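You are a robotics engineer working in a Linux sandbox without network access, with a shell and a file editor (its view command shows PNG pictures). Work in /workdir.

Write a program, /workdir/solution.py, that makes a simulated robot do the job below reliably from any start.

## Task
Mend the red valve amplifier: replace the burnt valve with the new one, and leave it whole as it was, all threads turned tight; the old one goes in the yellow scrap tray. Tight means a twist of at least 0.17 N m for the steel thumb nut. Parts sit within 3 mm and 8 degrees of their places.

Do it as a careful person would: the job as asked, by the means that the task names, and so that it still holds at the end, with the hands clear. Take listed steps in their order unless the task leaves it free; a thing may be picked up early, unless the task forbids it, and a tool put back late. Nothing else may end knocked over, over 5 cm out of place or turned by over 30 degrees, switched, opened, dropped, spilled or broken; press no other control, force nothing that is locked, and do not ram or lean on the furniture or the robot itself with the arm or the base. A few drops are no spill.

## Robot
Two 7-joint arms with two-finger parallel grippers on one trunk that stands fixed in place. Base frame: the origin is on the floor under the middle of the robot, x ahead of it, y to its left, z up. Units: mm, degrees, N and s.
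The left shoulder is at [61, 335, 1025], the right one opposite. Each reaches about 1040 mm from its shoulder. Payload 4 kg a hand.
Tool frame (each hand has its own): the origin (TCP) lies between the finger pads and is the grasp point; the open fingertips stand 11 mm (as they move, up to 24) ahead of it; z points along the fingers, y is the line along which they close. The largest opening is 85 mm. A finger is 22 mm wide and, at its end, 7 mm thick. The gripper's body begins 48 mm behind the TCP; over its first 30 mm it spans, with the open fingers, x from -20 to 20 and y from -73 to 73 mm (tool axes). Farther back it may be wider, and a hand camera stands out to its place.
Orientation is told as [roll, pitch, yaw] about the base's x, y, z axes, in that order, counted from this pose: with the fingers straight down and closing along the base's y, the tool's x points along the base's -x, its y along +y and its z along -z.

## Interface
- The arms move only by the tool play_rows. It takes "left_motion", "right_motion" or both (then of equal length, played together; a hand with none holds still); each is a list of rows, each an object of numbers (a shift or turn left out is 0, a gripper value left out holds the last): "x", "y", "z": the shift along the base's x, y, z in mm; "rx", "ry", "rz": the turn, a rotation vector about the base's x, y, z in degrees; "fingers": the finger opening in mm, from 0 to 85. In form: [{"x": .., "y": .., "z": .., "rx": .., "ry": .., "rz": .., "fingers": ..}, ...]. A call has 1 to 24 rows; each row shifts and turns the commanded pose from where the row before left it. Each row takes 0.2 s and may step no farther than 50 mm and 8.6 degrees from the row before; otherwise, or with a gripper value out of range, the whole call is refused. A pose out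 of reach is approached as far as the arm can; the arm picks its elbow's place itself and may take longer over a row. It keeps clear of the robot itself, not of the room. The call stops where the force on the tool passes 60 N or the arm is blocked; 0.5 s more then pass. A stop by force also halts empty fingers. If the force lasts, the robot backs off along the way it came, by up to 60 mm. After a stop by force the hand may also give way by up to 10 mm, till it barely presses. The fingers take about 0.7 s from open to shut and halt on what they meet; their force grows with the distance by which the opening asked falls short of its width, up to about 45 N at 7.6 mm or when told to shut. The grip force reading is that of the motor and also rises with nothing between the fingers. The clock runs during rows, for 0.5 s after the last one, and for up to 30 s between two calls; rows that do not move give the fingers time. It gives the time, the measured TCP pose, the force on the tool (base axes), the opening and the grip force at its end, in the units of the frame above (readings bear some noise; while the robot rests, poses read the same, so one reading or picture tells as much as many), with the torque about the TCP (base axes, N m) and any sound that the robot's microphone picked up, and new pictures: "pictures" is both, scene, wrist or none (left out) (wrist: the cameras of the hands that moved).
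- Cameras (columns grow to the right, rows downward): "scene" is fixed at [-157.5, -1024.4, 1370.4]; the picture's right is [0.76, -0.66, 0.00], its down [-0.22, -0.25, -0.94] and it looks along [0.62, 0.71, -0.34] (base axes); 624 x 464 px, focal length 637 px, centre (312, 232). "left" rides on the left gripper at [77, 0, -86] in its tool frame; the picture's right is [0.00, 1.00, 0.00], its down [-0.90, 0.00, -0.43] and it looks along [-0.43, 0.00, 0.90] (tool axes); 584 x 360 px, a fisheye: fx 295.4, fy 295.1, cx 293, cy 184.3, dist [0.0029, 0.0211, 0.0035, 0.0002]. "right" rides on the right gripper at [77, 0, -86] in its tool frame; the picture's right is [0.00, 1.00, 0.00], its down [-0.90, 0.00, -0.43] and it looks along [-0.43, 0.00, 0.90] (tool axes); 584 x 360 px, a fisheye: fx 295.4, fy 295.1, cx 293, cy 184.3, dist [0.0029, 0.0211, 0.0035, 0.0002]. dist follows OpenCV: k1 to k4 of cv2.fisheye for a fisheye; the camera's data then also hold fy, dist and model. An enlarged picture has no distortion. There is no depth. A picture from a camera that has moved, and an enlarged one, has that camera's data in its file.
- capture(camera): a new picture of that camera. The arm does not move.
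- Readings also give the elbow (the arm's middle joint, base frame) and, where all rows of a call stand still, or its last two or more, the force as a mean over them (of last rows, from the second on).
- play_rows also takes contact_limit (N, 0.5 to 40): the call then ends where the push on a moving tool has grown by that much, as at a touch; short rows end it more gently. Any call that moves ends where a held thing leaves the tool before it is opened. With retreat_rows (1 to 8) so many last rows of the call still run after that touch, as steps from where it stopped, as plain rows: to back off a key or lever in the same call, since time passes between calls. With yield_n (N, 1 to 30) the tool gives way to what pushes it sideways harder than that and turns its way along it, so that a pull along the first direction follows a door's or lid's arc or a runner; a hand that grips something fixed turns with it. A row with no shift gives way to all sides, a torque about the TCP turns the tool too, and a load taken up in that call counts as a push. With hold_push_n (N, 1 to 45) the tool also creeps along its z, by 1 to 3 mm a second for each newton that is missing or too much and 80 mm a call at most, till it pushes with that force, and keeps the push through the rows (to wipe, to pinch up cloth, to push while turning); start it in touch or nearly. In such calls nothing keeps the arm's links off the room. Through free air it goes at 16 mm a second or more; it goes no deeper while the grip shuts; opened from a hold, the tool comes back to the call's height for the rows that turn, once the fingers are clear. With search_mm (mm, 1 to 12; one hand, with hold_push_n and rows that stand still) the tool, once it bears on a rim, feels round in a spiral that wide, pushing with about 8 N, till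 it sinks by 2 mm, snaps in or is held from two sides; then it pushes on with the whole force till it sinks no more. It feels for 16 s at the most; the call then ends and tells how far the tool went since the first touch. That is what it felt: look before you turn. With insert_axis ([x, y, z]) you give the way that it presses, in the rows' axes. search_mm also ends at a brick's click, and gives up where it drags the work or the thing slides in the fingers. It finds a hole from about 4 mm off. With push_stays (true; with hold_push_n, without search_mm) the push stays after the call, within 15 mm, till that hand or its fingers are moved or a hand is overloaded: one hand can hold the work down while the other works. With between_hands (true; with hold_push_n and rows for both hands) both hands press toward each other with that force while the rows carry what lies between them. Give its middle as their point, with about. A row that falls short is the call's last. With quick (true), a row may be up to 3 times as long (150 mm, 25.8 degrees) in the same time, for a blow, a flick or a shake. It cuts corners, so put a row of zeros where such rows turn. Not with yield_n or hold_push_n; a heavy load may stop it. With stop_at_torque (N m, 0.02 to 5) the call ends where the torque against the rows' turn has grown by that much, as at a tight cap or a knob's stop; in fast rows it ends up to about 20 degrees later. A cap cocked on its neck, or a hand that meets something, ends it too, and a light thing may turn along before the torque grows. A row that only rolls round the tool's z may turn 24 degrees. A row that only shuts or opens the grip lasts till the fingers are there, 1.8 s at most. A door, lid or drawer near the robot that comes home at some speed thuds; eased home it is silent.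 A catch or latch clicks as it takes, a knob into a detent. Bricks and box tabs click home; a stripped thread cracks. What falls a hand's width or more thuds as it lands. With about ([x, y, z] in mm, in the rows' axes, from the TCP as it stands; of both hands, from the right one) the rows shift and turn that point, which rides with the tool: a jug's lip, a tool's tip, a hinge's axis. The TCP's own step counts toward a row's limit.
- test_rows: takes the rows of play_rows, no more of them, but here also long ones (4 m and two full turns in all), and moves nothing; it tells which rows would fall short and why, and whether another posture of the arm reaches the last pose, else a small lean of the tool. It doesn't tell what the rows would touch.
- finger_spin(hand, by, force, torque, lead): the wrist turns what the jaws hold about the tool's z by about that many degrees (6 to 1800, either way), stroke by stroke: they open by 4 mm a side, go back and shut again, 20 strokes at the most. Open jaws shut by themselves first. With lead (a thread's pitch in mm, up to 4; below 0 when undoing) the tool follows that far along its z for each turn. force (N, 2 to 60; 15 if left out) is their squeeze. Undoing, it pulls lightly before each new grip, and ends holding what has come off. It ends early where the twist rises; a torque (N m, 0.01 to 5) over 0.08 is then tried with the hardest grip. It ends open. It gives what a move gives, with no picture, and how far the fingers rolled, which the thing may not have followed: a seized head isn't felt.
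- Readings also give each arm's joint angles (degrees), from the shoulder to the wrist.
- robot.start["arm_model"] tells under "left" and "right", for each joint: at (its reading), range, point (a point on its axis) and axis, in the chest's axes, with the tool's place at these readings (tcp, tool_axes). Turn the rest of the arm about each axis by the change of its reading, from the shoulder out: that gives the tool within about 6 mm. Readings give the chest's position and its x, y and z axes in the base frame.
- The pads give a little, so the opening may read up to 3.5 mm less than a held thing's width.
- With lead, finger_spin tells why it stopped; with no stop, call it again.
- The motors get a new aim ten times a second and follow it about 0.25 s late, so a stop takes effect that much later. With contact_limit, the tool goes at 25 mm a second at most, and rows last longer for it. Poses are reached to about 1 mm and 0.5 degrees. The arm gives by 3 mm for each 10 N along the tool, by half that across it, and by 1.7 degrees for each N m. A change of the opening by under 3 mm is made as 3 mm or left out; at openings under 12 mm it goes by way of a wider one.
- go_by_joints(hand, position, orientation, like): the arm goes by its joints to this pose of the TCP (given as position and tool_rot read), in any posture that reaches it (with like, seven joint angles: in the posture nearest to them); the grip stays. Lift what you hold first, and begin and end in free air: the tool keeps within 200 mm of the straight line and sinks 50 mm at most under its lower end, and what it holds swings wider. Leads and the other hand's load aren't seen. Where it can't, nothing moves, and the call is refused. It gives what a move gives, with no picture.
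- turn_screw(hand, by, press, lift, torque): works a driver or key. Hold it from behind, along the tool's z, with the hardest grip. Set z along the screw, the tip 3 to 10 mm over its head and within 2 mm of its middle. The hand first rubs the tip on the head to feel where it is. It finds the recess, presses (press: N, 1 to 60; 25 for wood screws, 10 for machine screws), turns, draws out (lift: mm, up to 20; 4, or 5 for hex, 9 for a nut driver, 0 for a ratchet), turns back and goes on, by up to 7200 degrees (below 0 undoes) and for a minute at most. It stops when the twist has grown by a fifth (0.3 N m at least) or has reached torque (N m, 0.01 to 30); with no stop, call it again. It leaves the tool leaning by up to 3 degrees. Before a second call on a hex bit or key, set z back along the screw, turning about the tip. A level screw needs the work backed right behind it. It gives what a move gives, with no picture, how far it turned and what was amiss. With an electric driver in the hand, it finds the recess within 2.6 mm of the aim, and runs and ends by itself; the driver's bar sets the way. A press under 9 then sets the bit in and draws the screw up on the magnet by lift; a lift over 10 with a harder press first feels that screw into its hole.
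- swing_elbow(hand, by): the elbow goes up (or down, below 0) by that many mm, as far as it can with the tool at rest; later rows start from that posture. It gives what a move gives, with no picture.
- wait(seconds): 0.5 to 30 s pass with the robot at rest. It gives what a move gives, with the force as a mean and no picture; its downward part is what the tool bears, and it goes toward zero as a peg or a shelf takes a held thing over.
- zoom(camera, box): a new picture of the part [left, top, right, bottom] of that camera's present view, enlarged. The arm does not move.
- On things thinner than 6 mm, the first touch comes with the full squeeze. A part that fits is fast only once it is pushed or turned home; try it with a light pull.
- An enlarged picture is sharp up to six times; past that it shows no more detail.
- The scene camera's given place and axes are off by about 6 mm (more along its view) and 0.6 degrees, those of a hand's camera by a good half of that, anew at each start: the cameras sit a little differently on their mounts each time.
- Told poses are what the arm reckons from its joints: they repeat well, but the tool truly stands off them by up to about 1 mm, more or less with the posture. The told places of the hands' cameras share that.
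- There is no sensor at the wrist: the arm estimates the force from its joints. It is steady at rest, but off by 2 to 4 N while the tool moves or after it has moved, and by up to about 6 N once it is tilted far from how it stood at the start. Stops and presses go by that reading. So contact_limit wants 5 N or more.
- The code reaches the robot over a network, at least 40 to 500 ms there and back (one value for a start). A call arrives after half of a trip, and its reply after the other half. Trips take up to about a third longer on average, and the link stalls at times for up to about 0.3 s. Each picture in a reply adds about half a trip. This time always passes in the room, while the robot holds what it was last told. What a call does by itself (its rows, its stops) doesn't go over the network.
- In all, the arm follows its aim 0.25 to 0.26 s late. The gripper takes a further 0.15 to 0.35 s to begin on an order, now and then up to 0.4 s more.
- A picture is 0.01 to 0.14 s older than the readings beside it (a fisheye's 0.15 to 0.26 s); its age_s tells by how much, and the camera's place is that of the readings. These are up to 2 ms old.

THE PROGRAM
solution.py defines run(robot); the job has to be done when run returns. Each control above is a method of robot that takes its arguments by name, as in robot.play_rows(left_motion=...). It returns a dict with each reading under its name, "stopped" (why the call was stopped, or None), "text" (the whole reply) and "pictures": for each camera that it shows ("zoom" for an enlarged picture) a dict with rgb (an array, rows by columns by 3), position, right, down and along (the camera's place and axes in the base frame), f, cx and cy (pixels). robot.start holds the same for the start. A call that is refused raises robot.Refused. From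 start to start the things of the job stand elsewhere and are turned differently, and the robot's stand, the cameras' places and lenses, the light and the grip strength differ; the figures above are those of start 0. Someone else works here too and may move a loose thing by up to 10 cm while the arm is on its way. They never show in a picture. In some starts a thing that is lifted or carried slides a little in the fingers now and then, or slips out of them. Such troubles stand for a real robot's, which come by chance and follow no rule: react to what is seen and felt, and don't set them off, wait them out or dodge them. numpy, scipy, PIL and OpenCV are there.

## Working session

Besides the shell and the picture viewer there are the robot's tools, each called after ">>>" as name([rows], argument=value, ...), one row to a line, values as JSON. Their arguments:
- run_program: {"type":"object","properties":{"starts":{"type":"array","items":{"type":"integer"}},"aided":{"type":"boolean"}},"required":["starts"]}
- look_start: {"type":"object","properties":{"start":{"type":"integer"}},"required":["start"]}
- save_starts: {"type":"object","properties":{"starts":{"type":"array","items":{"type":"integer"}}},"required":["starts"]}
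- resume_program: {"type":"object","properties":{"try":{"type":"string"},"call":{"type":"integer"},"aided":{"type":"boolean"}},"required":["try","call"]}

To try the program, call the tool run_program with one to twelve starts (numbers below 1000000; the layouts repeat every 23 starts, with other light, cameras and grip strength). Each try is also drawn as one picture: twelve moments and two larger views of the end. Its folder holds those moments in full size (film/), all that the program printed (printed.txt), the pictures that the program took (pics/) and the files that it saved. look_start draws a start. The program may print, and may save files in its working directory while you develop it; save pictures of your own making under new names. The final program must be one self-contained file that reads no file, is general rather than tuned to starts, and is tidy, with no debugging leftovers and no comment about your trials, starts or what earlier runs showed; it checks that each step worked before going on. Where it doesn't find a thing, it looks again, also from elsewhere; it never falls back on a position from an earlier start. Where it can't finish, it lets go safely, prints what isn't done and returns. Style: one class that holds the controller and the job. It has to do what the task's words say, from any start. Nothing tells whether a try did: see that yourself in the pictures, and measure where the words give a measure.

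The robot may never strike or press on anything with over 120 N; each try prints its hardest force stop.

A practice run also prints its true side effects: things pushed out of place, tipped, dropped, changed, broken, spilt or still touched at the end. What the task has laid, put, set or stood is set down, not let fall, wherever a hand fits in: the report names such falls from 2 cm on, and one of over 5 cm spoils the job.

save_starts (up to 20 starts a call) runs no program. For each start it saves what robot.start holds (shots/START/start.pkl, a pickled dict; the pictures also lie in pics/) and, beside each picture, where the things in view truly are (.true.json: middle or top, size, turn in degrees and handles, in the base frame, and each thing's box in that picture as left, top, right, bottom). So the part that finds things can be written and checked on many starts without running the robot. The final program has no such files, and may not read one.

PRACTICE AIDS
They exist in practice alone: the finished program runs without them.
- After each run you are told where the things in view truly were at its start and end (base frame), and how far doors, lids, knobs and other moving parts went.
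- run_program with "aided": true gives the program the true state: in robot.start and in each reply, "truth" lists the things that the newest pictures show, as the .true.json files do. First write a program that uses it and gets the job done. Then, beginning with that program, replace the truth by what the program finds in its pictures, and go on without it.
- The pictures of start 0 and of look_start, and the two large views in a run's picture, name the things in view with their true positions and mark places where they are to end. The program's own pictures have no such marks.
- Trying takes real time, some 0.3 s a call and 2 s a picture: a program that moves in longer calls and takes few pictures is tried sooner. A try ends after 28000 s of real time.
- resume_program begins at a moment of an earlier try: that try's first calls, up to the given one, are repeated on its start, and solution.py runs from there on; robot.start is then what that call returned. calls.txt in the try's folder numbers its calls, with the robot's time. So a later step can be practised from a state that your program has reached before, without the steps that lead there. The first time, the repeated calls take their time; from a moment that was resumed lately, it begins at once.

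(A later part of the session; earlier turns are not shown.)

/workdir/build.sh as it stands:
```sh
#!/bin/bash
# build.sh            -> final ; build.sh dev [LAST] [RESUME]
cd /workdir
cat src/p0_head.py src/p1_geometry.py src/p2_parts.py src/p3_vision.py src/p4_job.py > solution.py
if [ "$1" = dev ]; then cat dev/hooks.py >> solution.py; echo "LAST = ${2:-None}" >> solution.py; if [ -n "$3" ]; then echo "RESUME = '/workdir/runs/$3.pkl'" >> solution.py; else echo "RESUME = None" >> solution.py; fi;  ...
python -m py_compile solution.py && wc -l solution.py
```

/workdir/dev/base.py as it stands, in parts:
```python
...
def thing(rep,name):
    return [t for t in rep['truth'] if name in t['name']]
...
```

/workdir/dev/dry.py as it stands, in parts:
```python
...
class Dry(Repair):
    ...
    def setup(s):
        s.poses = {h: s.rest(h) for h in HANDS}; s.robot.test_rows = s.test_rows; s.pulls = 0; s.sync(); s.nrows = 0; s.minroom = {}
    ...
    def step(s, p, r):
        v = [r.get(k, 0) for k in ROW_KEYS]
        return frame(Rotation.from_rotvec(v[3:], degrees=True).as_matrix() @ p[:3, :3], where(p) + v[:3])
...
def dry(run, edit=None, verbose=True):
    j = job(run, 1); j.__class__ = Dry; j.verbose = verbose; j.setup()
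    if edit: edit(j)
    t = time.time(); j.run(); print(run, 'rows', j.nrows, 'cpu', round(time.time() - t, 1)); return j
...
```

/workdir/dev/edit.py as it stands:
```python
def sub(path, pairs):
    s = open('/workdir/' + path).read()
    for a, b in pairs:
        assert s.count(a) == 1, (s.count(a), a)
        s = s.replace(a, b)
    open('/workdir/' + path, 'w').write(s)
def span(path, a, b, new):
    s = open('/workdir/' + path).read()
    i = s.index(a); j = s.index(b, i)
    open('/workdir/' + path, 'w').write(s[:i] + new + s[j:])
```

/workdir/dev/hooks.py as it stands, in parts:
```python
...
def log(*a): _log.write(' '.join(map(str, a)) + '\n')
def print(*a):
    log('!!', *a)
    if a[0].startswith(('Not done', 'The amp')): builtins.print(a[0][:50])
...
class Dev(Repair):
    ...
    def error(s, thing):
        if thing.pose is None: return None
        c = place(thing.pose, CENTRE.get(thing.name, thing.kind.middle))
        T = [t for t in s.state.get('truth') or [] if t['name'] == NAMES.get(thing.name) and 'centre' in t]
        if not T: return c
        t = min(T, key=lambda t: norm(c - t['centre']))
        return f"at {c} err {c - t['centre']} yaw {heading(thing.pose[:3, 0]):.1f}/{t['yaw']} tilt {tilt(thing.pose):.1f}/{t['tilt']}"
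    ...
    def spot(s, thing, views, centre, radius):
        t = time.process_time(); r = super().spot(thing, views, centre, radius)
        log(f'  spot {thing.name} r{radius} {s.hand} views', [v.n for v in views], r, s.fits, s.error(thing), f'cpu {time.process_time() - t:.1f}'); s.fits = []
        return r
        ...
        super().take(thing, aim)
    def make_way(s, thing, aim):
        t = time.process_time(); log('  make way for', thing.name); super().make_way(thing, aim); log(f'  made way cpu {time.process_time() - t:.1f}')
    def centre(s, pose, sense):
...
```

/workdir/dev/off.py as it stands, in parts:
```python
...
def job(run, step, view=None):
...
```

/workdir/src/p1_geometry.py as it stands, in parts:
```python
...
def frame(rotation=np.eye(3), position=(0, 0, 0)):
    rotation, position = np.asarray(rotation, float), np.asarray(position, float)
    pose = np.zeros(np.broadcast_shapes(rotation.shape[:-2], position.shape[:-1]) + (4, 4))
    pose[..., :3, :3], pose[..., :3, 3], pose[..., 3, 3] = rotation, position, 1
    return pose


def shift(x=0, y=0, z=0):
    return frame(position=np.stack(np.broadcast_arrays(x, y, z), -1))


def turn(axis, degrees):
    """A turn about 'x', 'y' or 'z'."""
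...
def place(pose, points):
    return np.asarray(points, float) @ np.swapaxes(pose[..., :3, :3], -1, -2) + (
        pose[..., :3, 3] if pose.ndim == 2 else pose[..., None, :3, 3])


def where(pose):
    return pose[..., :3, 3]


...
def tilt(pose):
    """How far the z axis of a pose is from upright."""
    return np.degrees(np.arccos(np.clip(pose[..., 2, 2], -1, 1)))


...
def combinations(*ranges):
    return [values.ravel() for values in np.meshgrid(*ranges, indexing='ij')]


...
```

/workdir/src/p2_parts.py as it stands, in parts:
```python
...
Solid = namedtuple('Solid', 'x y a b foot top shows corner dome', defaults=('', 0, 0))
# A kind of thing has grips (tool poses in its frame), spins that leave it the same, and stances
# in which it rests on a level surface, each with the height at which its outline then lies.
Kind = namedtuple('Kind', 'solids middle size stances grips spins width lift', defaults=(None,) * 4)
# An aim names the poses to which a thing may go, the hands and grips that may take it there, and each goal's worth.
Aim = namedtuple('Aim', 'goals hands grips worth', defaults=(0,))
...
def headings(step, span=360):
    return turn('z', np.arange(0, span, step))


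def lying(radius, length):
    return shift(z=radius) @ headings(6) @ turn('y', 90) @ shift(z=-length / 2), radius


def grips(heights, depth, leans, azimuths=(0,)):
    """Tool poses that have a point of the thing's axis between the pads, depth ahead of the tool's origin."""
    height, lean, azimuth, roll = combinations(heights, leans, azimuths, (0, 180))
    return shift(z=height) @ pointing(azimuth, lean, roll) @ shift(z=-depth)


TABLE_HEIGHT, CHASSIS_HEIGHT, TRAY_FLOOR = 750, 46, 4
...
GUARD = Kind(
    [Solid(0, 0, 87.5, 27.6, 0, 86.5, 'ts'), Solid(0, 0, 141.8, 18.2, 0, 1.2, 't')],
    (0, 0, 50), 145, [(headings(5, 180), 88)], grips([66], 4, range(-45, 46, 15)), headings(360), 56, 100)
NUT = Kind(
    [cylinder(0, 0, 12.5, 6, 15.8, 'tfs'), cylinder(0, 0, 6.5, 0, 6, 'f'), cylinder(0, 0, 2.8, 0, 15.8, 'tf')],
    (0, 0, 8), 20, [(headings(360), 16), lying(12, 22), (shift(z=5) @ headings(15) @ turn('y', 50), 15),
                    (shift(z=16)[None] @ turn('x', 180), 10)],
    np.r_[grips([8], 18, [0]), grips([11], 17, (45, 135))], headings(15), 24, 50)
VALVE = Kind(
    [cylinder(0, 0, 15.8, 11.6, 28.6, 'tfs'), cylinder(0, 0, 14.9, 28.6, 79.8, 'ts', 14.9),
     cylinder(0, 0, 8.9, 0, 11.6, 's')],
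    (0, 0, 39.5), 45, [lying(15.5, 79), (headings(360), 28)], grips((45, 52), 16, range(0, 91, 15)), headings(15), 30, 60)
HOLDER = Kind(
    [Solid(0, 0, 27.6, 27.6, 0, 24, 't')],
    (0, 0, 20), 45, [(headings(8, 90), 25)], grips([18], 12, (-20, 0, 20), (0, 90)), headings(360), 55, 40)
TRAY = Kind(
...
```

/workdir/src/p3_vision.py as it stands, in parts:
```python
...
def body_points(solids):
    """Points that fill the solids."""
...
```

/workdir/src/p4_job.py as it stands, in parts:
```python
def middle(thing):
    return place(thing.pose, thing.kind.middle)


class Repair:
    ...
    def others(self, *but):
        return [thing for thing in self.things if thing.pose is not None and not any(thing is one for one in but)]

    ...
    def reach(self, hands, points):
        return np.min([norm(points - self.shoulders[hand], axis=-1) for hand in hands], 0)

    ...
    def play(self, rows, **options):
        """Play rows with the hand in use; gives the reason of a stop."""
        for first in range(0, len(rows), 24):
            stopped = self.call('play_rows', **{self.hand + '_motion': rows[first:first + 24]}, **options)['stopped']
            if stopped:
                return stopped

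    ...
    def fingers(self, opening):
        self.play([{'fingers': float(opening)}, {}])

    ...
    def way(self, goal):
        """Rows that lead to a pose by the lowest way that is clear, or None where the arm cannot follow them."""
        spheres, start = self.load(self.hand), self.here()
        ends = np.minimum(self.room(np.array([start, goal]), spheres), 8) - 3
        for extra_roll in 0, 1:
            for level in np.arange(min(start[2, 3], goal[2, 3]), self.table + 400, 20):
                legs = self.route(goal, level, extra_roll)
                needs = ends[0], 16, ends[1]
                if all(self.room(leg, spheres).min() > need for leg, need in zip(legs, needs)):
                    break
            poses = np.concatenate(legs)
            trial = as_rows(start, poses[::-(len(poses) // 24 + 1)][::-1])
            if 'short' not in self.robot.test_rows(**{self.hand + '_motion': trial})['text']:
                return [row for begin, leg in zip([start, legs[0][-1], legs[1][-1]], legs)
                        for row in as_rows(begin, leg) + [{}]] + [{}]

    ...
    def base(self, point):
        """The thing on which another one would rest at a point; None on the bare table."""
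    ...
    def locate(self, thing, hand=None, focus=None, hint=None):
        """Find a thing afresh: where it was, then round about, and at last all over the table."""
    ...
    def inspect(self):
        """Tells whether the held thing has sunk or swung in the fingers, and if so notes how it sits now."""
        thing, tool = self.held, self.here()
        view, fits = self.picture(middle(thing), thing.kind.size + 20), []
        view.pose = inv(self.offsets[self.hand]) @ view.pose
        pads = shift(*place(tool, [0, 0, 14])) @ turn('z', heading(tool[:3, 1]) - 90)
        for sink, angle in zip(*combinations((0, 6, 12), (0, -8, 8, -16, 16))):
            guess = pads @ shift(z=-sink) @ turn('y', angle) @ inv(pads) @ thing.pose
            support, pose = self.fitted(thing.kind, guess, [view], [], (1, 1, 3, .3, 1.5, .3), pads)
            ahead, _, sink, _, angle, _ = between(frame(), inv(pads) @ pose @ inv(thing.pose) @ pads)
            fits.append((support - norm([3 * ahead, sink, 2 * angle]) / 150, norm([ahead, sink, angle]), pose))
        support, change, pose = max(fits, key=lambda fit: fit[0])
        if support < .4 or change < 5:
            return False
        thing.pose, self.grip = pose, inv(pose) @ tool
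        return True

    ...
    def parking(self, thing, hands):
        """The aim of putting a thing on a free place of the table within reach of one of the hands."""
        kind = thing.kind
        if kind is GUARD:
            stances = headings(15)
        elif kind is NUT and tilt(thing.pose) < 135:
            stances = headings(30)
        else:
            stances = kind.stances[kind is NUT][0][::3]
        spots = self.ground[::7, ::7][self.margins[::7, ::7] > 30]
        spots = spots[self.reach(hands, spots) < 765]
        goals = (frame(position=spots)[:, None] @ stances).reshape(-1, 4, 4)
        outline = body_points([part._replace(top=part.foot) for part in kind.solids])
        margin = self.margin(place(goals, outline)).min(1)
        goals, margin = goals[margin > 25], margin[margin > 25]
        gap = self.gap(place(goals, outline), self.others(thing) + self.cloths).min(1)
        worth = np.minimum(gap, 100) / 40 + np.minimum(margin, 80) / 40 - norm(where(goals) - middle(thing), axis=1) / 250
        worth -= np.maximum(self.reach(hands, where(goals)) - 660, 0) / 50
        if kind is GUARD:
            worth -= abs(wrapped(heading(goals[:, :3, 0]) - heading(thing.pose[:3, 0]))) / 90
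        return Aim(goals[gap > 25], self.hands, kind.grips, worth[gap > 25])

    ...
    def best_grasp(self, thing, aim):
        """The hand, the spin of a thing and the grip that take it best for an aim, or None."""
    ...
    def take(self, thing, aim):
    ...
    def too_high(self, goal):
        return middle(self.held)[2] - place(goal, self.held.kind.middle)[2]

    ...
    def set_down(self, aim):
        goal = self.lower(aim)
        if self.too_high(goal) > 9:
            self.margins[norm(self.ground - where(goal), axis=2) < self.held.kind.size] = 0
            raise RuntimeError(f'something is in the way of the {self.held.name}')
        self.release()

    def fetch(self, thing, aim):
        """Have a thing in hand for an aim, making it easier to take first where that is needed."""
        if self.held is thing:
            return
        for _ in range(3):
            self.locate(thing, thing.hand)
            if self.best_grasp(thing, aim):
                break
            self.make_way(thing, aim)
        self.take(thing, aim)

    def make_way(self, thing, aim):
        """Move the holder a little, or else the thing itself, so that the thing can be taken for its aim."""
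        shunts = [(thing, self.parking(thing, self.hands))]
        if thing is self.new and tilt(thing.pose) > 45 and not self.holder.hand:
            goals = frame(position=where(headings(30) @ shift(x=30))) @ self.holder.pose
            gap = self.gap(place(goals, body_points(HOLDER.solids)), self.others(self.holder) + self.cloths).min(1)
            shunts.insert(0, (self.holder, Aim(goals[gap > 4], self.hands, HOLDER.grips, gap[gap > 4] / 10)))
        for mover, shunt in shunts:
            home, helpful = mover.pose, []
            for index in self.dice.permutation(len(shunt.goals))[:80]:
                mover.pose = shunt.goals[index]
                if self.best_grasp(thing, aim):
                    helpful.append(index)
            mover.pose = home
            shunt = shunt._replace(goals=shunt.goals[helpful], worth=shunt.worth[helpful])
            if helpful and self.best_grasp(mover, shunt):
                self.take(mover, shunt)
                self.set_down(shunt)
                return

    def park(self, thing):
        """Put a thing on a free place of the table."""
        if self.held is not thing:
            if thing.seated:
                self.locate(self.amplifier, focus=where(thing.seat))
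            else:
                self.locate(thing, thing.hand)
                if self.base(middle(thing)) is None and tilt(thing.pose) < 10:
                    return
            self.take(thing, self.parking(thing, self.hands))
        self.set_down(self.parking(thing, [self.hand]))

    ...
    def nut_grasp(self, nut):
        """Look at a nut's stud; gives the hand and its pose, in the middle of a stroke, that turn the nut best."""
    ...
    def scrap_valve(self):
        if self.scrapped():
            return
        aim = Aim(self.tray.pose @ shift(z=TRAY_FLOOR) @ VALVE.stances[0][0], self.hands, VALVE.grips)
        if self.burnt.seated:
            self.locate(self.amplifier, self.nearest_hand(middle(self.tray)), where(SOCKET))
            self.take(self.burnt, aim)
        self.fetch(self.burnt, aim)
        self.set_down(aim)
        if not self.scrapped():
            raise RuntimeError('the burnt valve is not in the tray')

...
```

```bash
cd /workdir && cp -r src /tmp/src_028 && python - <<'E'
exec(open('dev/edit.py').read())
sub('src/p2_parts.py', [
("""# A kind of thing has grips (tool poses in its frame), spins that leave it the same, and stances
# in which it rests on a level surface, each with the height at which its outline then lies.
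Kind = namedtuple('Kind', 'solids middle size stances grips spins width lift', defaults=(None,) * 4)
""", """# A kind of thing has stances in which it may be found on a level surface, each with the height at
# which its outline then lies, rests in which it may be put down, grips (tool poses in its frame),
# and spins that leave it the same.
Kind = namedtuple('Kind', 'solids middle size stances rests grips spins width lift', defaults=(None,) * 5)
"""),
("""def lying(radius, length):
    return shift(z=radius) @ headings(6) @ turn('y', 90) @ shift(z=-length / 2), radius
""", """def lying(radius, balance, step):
    return shift(z=radius) @ headings(step) @ turn('y', 90) @ shift(z=-balance)


def upended(height, step):
    return shift(z=height) @ headings(step) @ turn('x', 180)
"""),
("""    (0, 0, 50), 145, [(headings(5, 180), 88)], grips([66], 4, range(-45, 46, 15)), headings(360), 56, 100)""",
"""    (0, 0, 50), 145, [(headings(5, 180), 88)], headings(15),
    grips([66], 4, range(-45, 46, 15)), headings(360), 56, 100)"""),
("""    (0, 0, 8), 20, [(headings(360), 16), lying(12, 22), (shift(z=5) @ headings(15) @ turn('y', 50), 15),
                    (shift(z=16)[None] @ turn('x', 180), 10)],
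    np.r_[grips([8], 18, [0]), grips([11], 17, (45, 135))], headings(15), 24, 50)""",
"""    (0, 0, 8), 20, [(headings(360), 16), (shift(z=5) @ headings(15) @ turn('y', 50), 15),
                    (lying(12, 11, 6), 12), (upended(16, 360), 10)],
    np.r_[headings(30), lying(13, 11, 30), upended(16, 30)],
    np.r_[grips([8], 18, [0]), grips([11], 19, (30, 45, 60, 90)), grips([1.5], 15, [120]), grips([0], 13, [135]),
          grips([11], 20.5, [180])], headings(15), 24, 50)"""),
("""    (0, 0, 39.5), 45, [lying(15.5, 79), (headings(360), 28)], grips((45, 52), 16, range(0, 91, 15)), headings(15), 30, 60)""",
"""    (0, 0, 39.5), 45, [(lying(15.5, 39.5, 6), 15.5), (headings(360), 28)], lying(15.5, 39.5, 18),
    grips((45, 52), 16, range(0, 91, 15)), headings(15), 30, 60)"""),
("""    (0, 0, 20), 45, [(headings(8, 90), 25)], grips(""", """    (0, 0, 20), 45, [(headings(8, 90), 25)], None, grips("""),
])
sub('src/p4_job.py', [
("""        if kind is GUARD:
            stances = headings(15)
        elif kind is NUT and tilt(thing.pose) < 135:
            stances = headings(30)
        else:
            stances = kind.stances[kind is NUT][0][::3]
""", """        if thing is self.holder:
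            return Aim(thing.origin[None], hands, kind.grips)
"""),
("[:, None] @ stances).reshape(-1, 4, 4)", "[:, None] @ kind.rests).reshape(-1, 4, 4)"),
("        worth -= np.maximum(self.reach(hands, where(goals)) - 660, 0) / 50\n",
 "        worth -= np.maximum(self.reach(hands, where(goals)) - 660, 0) / 50 + tilt(goals) / 20\n"),
("needs = ends[0], 16, ends[1]", "needs = ends[0], 40 if self.held is self.guard else 16, ends[1]"),
("combinations((0, 6, 12), (0, -8, 8, -16, 16))", "combinations(range(0, thing.kind.lift // 3, 6), (0, -8, 8, -16, 16))"),
("        if self.too_high(goal) > 9:\n", "        if self.too_high(goal) > 9 and self.attempt < 2:\n"),
("""                if self.base(middle(thing)) is None and tilt(thing.pose) < 10:
""", """                if self.base(middle(thing)) is None:
"""),
("self.tray.pose @ shift(z=TRAY_FLOOR) @ VALVE.stances[0][0]", "self.tray.pose @ shift(z=TRAY_FLOOR) @ lying(15.5, 39.5, 6)"),
])
span('src/p4_job.py', "    def fetch(self", "    def park(self", '''    def fetch(self, thing, aim):
        """Have a thing in hand for an aim, making it easier to take first where that is needed."""
        if self.held is thing:
            return
        for _ in range(5):
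            self.locate(thing, thing.hand)
            toppled = thing.kind is NUT and tilt(thing.pose) > 20
            if self.best_grasp(thing, aim) and not toppled or not self.make_way(thing, aim):
                break
        self.take(thing, aim)

    def make_way(self, thing, aim, moves=3):
        """Make the first of a few moves, of the holder or the thing itself, after which it can be taken for its aim."""
        shunts = [(thing, self.parking(thing, self.hands))]
        if thing is self.new and tilt(thing.pose) > 45 and not self.holder.hand:
            goals = frame(position=where(headings(30) @ shift(x=30))) @ self.holder.pose
            gap = self.gap(place(goals, body_points(HOLDER.solids)), self.others(self.holder) + self.cloths).min(1)
            shunts.insert(0, (self.holder, Aim(goals[gap > 4], self.hands, HOLDER.grips, gap[gap > 4] / 10)))
        for mover, shunt in shunts:
            home, helpful = mover.pose, []
            for index in self.dice.permutation(len(shunt.goals))[:120]:
                mover.pose = shunt.goals[index]
                if self.best_grasp(thing, aim):
                    helpful.append(index)
            mover.pose = home
            shunt = shunt._replace(goals=shunt.goals[helpful], worth=shunt.worth[helpful])
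            if helpful and self.best_grasp(mover, shunt):
                self.take(mover, shunt)
                self.set_down(shunt)
                return True
        return helpful and moves > 1 and self.make_way(thing, shunt, moves - 1)

''')
sub('dev/hooks.py', [("""    def make_way(s, thing, aim):
        t = time.process_time(); log('  make way for', thing.name); super().make_way(thing, aim); log(f'  made way cpu {time.process_time() - t:.1f}')""",
"""    def make_way(s, thing, aim, *a):
        t = time.process_time(); log('  make way for', thing.name, len(aim.goals), *a); r = super().make_way(thing, aim, *a); log(f'  made way {r} cpu {time.process_time() - t:.1f}'); return r"""),
("s.fits, s.error(thing), f'cpu", "s.fits if len(s.fits) < 6 else sorted(s.fits)[:-5:-1], s.error(thing), f'cpu")])
E
./build.sh dev
cat > dev/flip.py <<'E'
"""dry run of standing a nut up from a given stance: flip.py RUN..."""
exec(open('/workdir/dev/dry.py').read().split("if __name__")[0])
import warnings; warnings.simplefilter('ignore')
rng = np.random.default_rng(1)
for run in sys.argv[1:]:
    j = job(run, 7); j.__class__ = Dry; j.verbose = True; j.setup()
    for k, nut in enumerate(j.nuts):
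        stud = where(j.amplifier.pose @ nut.seat); part = rng.uniform(.3, 1)
        for _ in range(100):
            p = stud + part * (where(nut.pose) - stud) + rng.normal(size=3) * 30; p[2] = j.table
            st = rng.choice([3, 3, 2, 1]); pose = shift(*p) @ turn('z', rng.uniform(0, 360)) @ NUT.stances[st][0][0]
            if j.base(p) is None and j.gap(p[None], j.others(nut) + j.cloths).min() > 14: break
        nut.pose = pose; print(run, nut.name, 'stance', st, p, 'gap', j.gap(p[None], j.others(nut) + j.cloths).round())
        t = time.time()
        try: j.target = nut; h, g = j.nut_grasp(nut); j.fetch(nut, Aim((g @ inv(NUT.grips[0]))[None], [h], NUT.grips[:1])); j.held = None; nut.pose = j.amplifier.pose @ nut.seat
        except RuntimeError as e: print('   FAIL', e); j.held = None
        print('   cpu', round(time.time() - t, 1))
E
timeout 550 python dev/flip.py 028_start85 028_start92 028_start110 028_start68 2>&1 | cut -c1-150
```

```text
1457 solution.py
028_start85 right thumb nut stance 3 [ 643.77 -434.23  749.8 ] gap [46.]
   take right thumb nut right [ 640.93 -446.9   771.8 ] lean 60 ease 33.0
   put right thumb nut [ 642.47 -524.54  762.3 ] lean 30 ease 43.0
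   take right thumb nut right [ 642.47 -508.11  775.74] lean 45 ease 28.0
   put right thumb nut [ 607.47 -591.54  757.3 ] lean 45 ease 95.0
   take right thumb nut right [ 607.47 -591.54  775.3 ] lean 0 ease 47.0
   cpu 7.3
028_start85 left thumb nut stance 3 [635.99 139.41 749.8 ] gap [68.]
   take left thumb nut right [623.38 142.49 771.8 ] lean 60 ease 30.0
   put left thumb nut [573.97 175.86 762.3 ] lean 30 ease 35.0
   take left thumb nut left [564.03 184.56 778.2 ] lean 33 ease -1.0
   put left thumb nut [607.47 108.46 757.3 ] lean 60 ease 10.0
   take left thumb nut left [607.47 108.46 775.3 ] lean 0 ease 45.0
   cpu 6.0
028_start92 right thumb nut stance 3 [ 604.39 -369.8   749.53] gap [64.]
   take right thumb nut right [ 605.13 -382.77  771.53] lean 60 ease 30.0
   put right thumb nut [ 628.61 -504.76  762.03] lean 30 ease 22.0
   take right thumb nut right [ 639.43 -498.51  778.48] lean 30 ease 5.0
   put right thumb nut [ 631.2  -433.26  757.03] lean 60 ease 30.0
   take right thumb nut right [ 631.2  -433.26  775.03] lean 0 ease 58.0
   cpu 6.2
028_start92 left thumb nut stance 3 [585.64 231.54 749.53] gap [20.]
   take left thumb nut right [572.68 232.46 771.53] lean 60 ease 29.0
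   put left thumb nut [ 597.7  -435.86  762.03] lean 30 ease 55.0
   FAIL there is no way to take the left thumb nut
   cpu 4.3
028_start110 right thumb nut stance 3 [ 499.13 -647.72  749.86] gap [122.]
   take right thumb nut right [ 494.62 -659.9   771.86] lean 60 ease 30.0
   put right thumb nut [ 600.81 -632.65  762.36] lean 30 ease 73.0
   take right thumb nut right [ 591.08 -649.49  771.86] lean 60 ease 39.0
   put right thumb nut [ 529.31 -705.24  757.36] lean 30 ease 55.0
   take right thumb nut right [ 529.31 -705.24  775.36] lean 0 ease 44.0
   cpu 7.1
028_start110 left thumb nut stance 1 [ 600.42 -459.62  749.86] gap [29.]
   FAIL there is no way to take the left thumb nut
   cpu 10.9
028_start68 right thumb nut stance 2 [ 593.29 -172.64  750.08] gap [46.]
   take right thumb nut right [ 593.29 -172.64  781.08] lean 0 ease 76.0
   put right thumb nut [ 544.69 -190.55  762.58] lean 0 ease 52.0
   take right thumb nut right [ 536.47 -176.32  776.02] lean 45 ease 59.0
   put right thumb nut [ 578.19 -467.95  757.58] lean 45 ease 31.0
   take right thumb nut right [ 578.19 -467.95  775.58] lean 0 ease 57.0
   cpu 6.2
028_start68 left thumb nut stance 3 [558.   249.04 750.08] gap [22.]
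   take left thumb nut right [549.03 247.01 775.27] lean 45 ease 37.0
   put left thumb nut [ 614.69 -190.55  762.58] lean 45 ease 35.0
   take left thumb nut right [ 608.44 -179.72  779.04] lean 30 ease 65.0
   put left thumb nut [ 578.19 -467.95  757.58] lean 60 ease 30.0
   take left thumb nut right [ 578.19 -467.95  775.58] lean 0 ease 57.0
   put left thumb nut [ 543.19 -187.95  757.58] lean 0 ease 71.0
   take left thumb nut left [ 543.19 -187.95  775.58] lean 0 ease 13.0
   cpu 9.4
```

```bash
cd /workdir && python - <<'E'
exec(open('dev/edit.py').read())
sub('src/p4_job.py', [
("""            for index in self.dice.permutation(len(shunt.goals))[:120]:
                mover.pose = shunt.goals[index]
                if self.best_grasp(thing, aim):
""", """            for index in self.dice.permutation(len(shunt.goals))[:600]:
                mover.pose = shunt.goals[index]
                if len(helpful) < 30 and self.best_grasp(thing, aim):
""")])
E
(timeout 550 python dev/flip.py 028_start85 028_start92 028_start110 028_start68 2>&1 | grep -E "stance|FAIL|cpu" | cut -c1-150 | paste - - ) ; for s in 85 109 92; do grep -n -E " (877\.5|522\.8|969\.0)" runs/028_start$s/calls.txt | cut -c1-150; done; sed -n 1,3p runs/028_start85/calls.txt; ls runs/028_start85 | tr '\n' ' '
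```

```text
028_start85 right thumb nut stance 3 [ 643.77 -434.23  749.8 ] gap [46.]	   cpu 4.4
028_start85 left thumb nut stance 3 [635.99 139.41 749.8 ] gap [68.]	   cpu 5.1
028_start92 right thumb nut stance 3 [ 604.39 -369.8   749.53] gap [64.]	   cpu 3.4
028_start92 left thumb nut stance 3 [585.64 231.54 749.53] gap [20.]	   cpu 6.5
028_start110 right thumb nut stance 3 [ 499.13 -647.72  749.86] gap [122.]	   cpu 3.7
028_start110 left thumb nut stance 1 [ 600.42 -459.62  749.86] gap [29.]	   FAIL there is no way to take the left thumb nut
   cpu 3.6	028_start68 right thumb nut stance 2 [ 593.29 -172.64  750.08] gap [46.]
   cpu 3.6	028_start68 left thumb nut stance 3 [558.   249.04 750.08] gap [22.]
   cpu 5.8	
448:448 877.5 s play_rows
227:227 522.8 s play_rows
434:434 969.0 s play_rows
1 8.5 s go_by_joints
2 17.4 s go_by_joints
3 17.5 s test_rows
calls.txt film film.png log.txt pics printed.txt solution.py state0.pkl state1.pkl state2.pkl state3.pkl state4.pkl state5.pkl state6.pkl state7.pkl state8.pkl v 
```

```bash
cd /workdir && ./build.sh dev 8 028_start85/state7
```

```text
1457 solution.py
```

>>> resume_program(try="028_start85", call=450, aided=true)

```text
start 85: the program ran to its end; ended at 1292 s after 184 calls; force stops 0; side effects: none; picture: runs/029_start85/film.png
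truly, at the start (base frame, mm): red valve amplifier middle [698.0, -111.0, 799.0], turned -103.0 degrees; black valve guard middle [669.0, -104.0, 840.0], turned -103.0 degrees; small valve middle [683.0, -46.0, 828.0], turned -103.0 degrees; small valve middle [674.0, -85.0, 828.0], turned -103.0 degrees; new valve middle [577.0, -404.0, 766.0], turned -162.0 degrees; steel thumb nut middle [697.0, 19.0, 807.0], turned -103.0 degrees; steel thumb nut middle [641.0, -227.0, 807.0], turned -103.0 degrees; burnt valve middle [659.0, -149.0, 837.0], turned -103.0 degrees; yellow scrap tray top [854.0, 168.0, 754.0], turned -101.0 degrees; blue cloth middle [668.0, 260.0, 771.0], its own corners [[555.0, 240.0, 751.0], [659.0, 260.0, 751.0], [793.0, 333.0, 752.0], [630.0, 218.0, 754.0]], 18% lying open
truly, at the end (base frame, mm): red valve amplifier middle [698.0, -111.0, 799.0], turned -103.0 degrees; black valve guard middle [669.0, -104.0, 840.0], turned -103.0 degrees; small valve middle [683.0, -46.0, 828.0], turned -103.0 degrees; small valve middle [674.0, -85.0, 828.0], turned -103.0 degrees; new valve middle [659.0, -149.0, 837.0], turned 22.0 degrees; steel thumb nut middle [608.0, 144.0, 758.0], turned -42.0 degrees; steel thumb nut middle [641.0, -227.0, 807.0], turned 180.0 degrees; burnt valve middle [853.0, 166.0, 770.0], turned 38.0 degrees; yellow scrap tray top [854.0, 168.0, 754.0], turned -101.0 degrees; wooden valve holder middle [655.0, -361.0, 762.0], turned -103.0 degrees; blue cloth middle [668.0, 260.0, 771.0], its own corners [[555.0, 240.0, 751.0], [659.0, 260.0, 751.0], [793.0, 333.0, 752.0], [630.0, 218.0, 754.0]], 18% lying open
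The amplifier is mended.
```

```bash
cd /workdir && cut -c1-200 runs/029_start85/log.txt | grep -v "stop in row"
```

```text
== fit_nut ['right thumb nut'] t 880.2 cpu 1 wall 0
  spot amplifier r25 right views [0, 1] True [0.77] at [ 697.3 -110.7  798.6] err [-0.7  0.3 -0.4] yaw -102.8/-103.0 tilt 0.0/0 cpu 0.2
  spot right thumb nut r25 right views [2, 3] False [0.09, 0.08, 0.08, 0.08] at [ 607.6 -557.   758.7] err [ -49.4 -119.     0.7] yaw -60.0/78.0 tilt 0.1/180 cpu 1.9
  spot right thumb nut r130 right views [4, 5] True [0.71, 0.7, 0.57, 0.55] at [ 656.6 -439.   757.8] err [-0.4 -1.  -0.2] yaw 0.6/78.0 tilt 180.0/180 cpu 3.2
  spot right thumb nut r25 right views [6, 7] True [0.77] at [ 657.5 -438.2  757.8] err [ 0.5 -0.2 -0.2] yaw 0.2/78.0 tilt 180.0/180 cpu 0.1
  make way for right thumb nut 1
  make way for right thumb nut 30 2
  grasp right thumb nut right lean 120 camera below h 2 tool lean 60 cpu 0.0
  check right thumb nut view 8 [0.78] at [ 657.5 -438.2  757.8] err [ 0.5 -0.2 -0.2] yaw 0.2/78.0 tilt 180.0/180
  lift right thumb nut right strokes 33 width 24.7 force 36.4 joints [-57.  96. -79.  53.  26.  75.  96.] t 933.2
!! the right thumb nut slipped out of the fingers
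  spot amplifier r25 right views [9, 10] True [0.79] at [ 697.2 -110.5  798.8] err [-0.8  0.5 -0.2] yaw -102.7/-103.0 tilt 0.0/0 cpu 0.2
  spot right thumb nut r25 right views [11, 12] True [0.79] at [ 655.3 -437.7  757.7] err [ 0.3  0.3 -0.3] yaw 77.8/81.0 tilt 180.0/180 cpu 0.1
  make way for right thumb nut 1
  make way for right thumb nut 30 2
  grasp right thumb nut right lean 120 camera below h 2 tool lean 60 cpu 0.0
  check right thumb nut view 13 [0.77] at [ 655.3 -437.7  757.7] err [ 0.3  0.3 -0.3] yaw 77.8/81.0 tilt 180.0/180
  lift right thumb nut right strokes 33 width 24.7 force 37.1 joints [-55.  93. -72.  50.  18.  77. 101.] t 972.1
  inspect right thumb nut view 14 [0.78, 0.78, 0.77, 0.78] change [0. 0. 0. 0. 0. 0.] 
     was at [ 573.5 -519.   812. ] err [ 0.5  0.  -0. ] yaw 13.2/150.0 tilt 90.1/90 
     now at [ 573.5 -519.   812. ] err [ 0.5  0.  -0. ] yaw 13.2/150.0 tilt 90.1/90
  lowered right thumb nut 1.3 [ 578.  -512.   762.8] joints [-18.  63. -31.  70.  54.  80.  35.] t 988.0
  release right thumb nut [ 574.5 -518.9  764.1] F [0.9, 0.9, 2.2]
  made way True cpu 2.8
  made way True cpu 3.5
  spot right thumb nut r25 right views [15, 16] True [0.87] at [ 576.5 -520.2  763.5] err [ 0.5 -0.2  1.5] yaw -178.2/150.0 tilt 89.8/90 cpu 0.1
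  make way for right thumb nut 1
  grasp right thumb nut right lean 30 camera below h 14 tool lean 60 cpu 0.0
  check right thumb nut view 17 [0.87] at [ 576.5 -520.2  763.5] err [ 0.5 -0.2  1.5] yaw -178.2/150.0 tilt 89.8/90
  lift right thumb nut right strokes 33 width 23.2 force 36.9 joints [-79. 106. -96.  74.  50.  71.  76.] t 1014.9
  inspect right thumb nut view 18 [0.9, 0.9, 0.9, 0.9] change [0. 0. 0. 0. 0. 0.] 
     was at [ 608.5 -520.4  808.1] err [ 0.5 -1.4  0.1] yaw 89.9/68.0 tilt 0.3/0 
     now at [ 608.5 -520.4  808.1] err [ 0.5 -1.4  0.1] yaw 89.9/68.0 tilt 0.3/0
  lowered right thumb nut 0.4 [ 607.5 -521.5  749.8] joints [-50.  75. -52.  53.  23.  78. -73.] t 1032.9
  release right thumb nut [ 607.1 -522.   758.2] F [-0.9, -0.6, -1.8]
  made way True cpu 1.2
  spot right thumb nut r25 right views [19, 20] True [0.93] at [ 607.7 -520.2  758. ] err [ 0.7 -0.2 -0. ] yaw 92.5/68.0 tilt 0.1/0 cpu 0.1
  grasp right thumb nut right lean 0 camera below h 10 tool lean 0 cpu 0.0
  check right thumb nut view 21 [0.81] at [ 607.7 -520.2  758. ] err [ 0.7 -0.2 -0. ] yaw 92.5/68.0 tilt 0.1/0
  lift right thumb nut right strokes 33 width 23.2 force 36.9 joints [-39.  60. -41.  75.  41.  60. -96.] t 1058.8
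  inspect right thumb nut view 22 [0.94, 0.94, 0.92, 0.94] change [0. 0. 0. 0. 0. 0.] 
     was at [ 641.9 -227.   860.5] err [-0.1  0.  -0.5] yaw -102.8/-126.0 tilt 0.4/0 
     now at [ 641.9 -227.   860.5] err [-0.1  0.  -0.5] yaw -102.8/-126.0 tilt 0.4/0
  check amplifier view 23 [0.84] at [ 697.2 -110.5  798.8] err [-0.8  0.5 -0.2] yaw -102.7/-103.0 tilt 0.0/0
  lowered right thumb nut 0.1 [ 641.1 -227.   803.8] joints [-17.  68. -71.  70.  63.  80.  31.] t 1079.9
  catches True [ 640.7 -226.9  803.7] [-3.4, -3.5, -4.4]
  centre right [-0.2  0.2  0. ] total [-0.  -0.2  0. ] F [1.5, -3.1, -1.2] at [ 641.1 -226.7  829.9]
  tighten S0 S1 z 830.2
  tight at [ 641.1 -227.   806.8] err [ 0.1  0.  -0.2] yaw -102.7/180.0 tilt 0.0/0
== finish [] t 1288.6 cpu 16 wall 303
!! The amplifier is mended.
end 1292.2 wall 305
```

```bash
cd /workdir && cat > dev/dropper.py <<'E'
class Dropper(Dev):
    def __init__(s, robot):
        super().__init__(robot); s.rng = np.random.default_rng(int(robot.start['pictures']['left']['rgb'].sum()) + SALT)
    def persist(s, step, *a):
        p, n = DROPS.get(step.__name__, (0, 0)); s.budget = n * (s.rng.random() < p); s.stepname = step.__name__
        return super().persist(step, *a)
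    def travel(s, goal):
        if s.held and s.budget > 0 and s.held is not s.holder and (s.held.kind is not NUT or tilt(s.held.pose) < 5):
            rows = s.way(goal)
            if rows:
                s.budget -= 1; rows = rows + [{}] * 3
                moving = [k for k, r in enumerate(rows) if r and norm([r[c] for c in 'xyz']) > 1] or [0]
                k = max(int(s.rng.choice(moving)) - 1, 0); first = max(k - 15, 0)
                s.play(rows[:first]); log('  DROP', s.held.name, k, 'of', len(rows))
                s.play(rows[first:k] + [dict(rows[k], fingers=s.held.kind.width + 12.)] + rows[k + 1:k + 3])
                log('  dropped about', middle(s.held)); s.fingers(0)
        super().travel(goal)
Dev = Dropper
E
(echo "SALT = 0; DROPS = {'park': (.4, 1), 'scrap_valve': (.7, 1), 'fit_valve': (.8, 1), 'fit_guard': (.7, 1)}"; cat dev/dropper.py) > dev/extra.py; ./build.sh dev 7
```

```text
1476 solution.py
```

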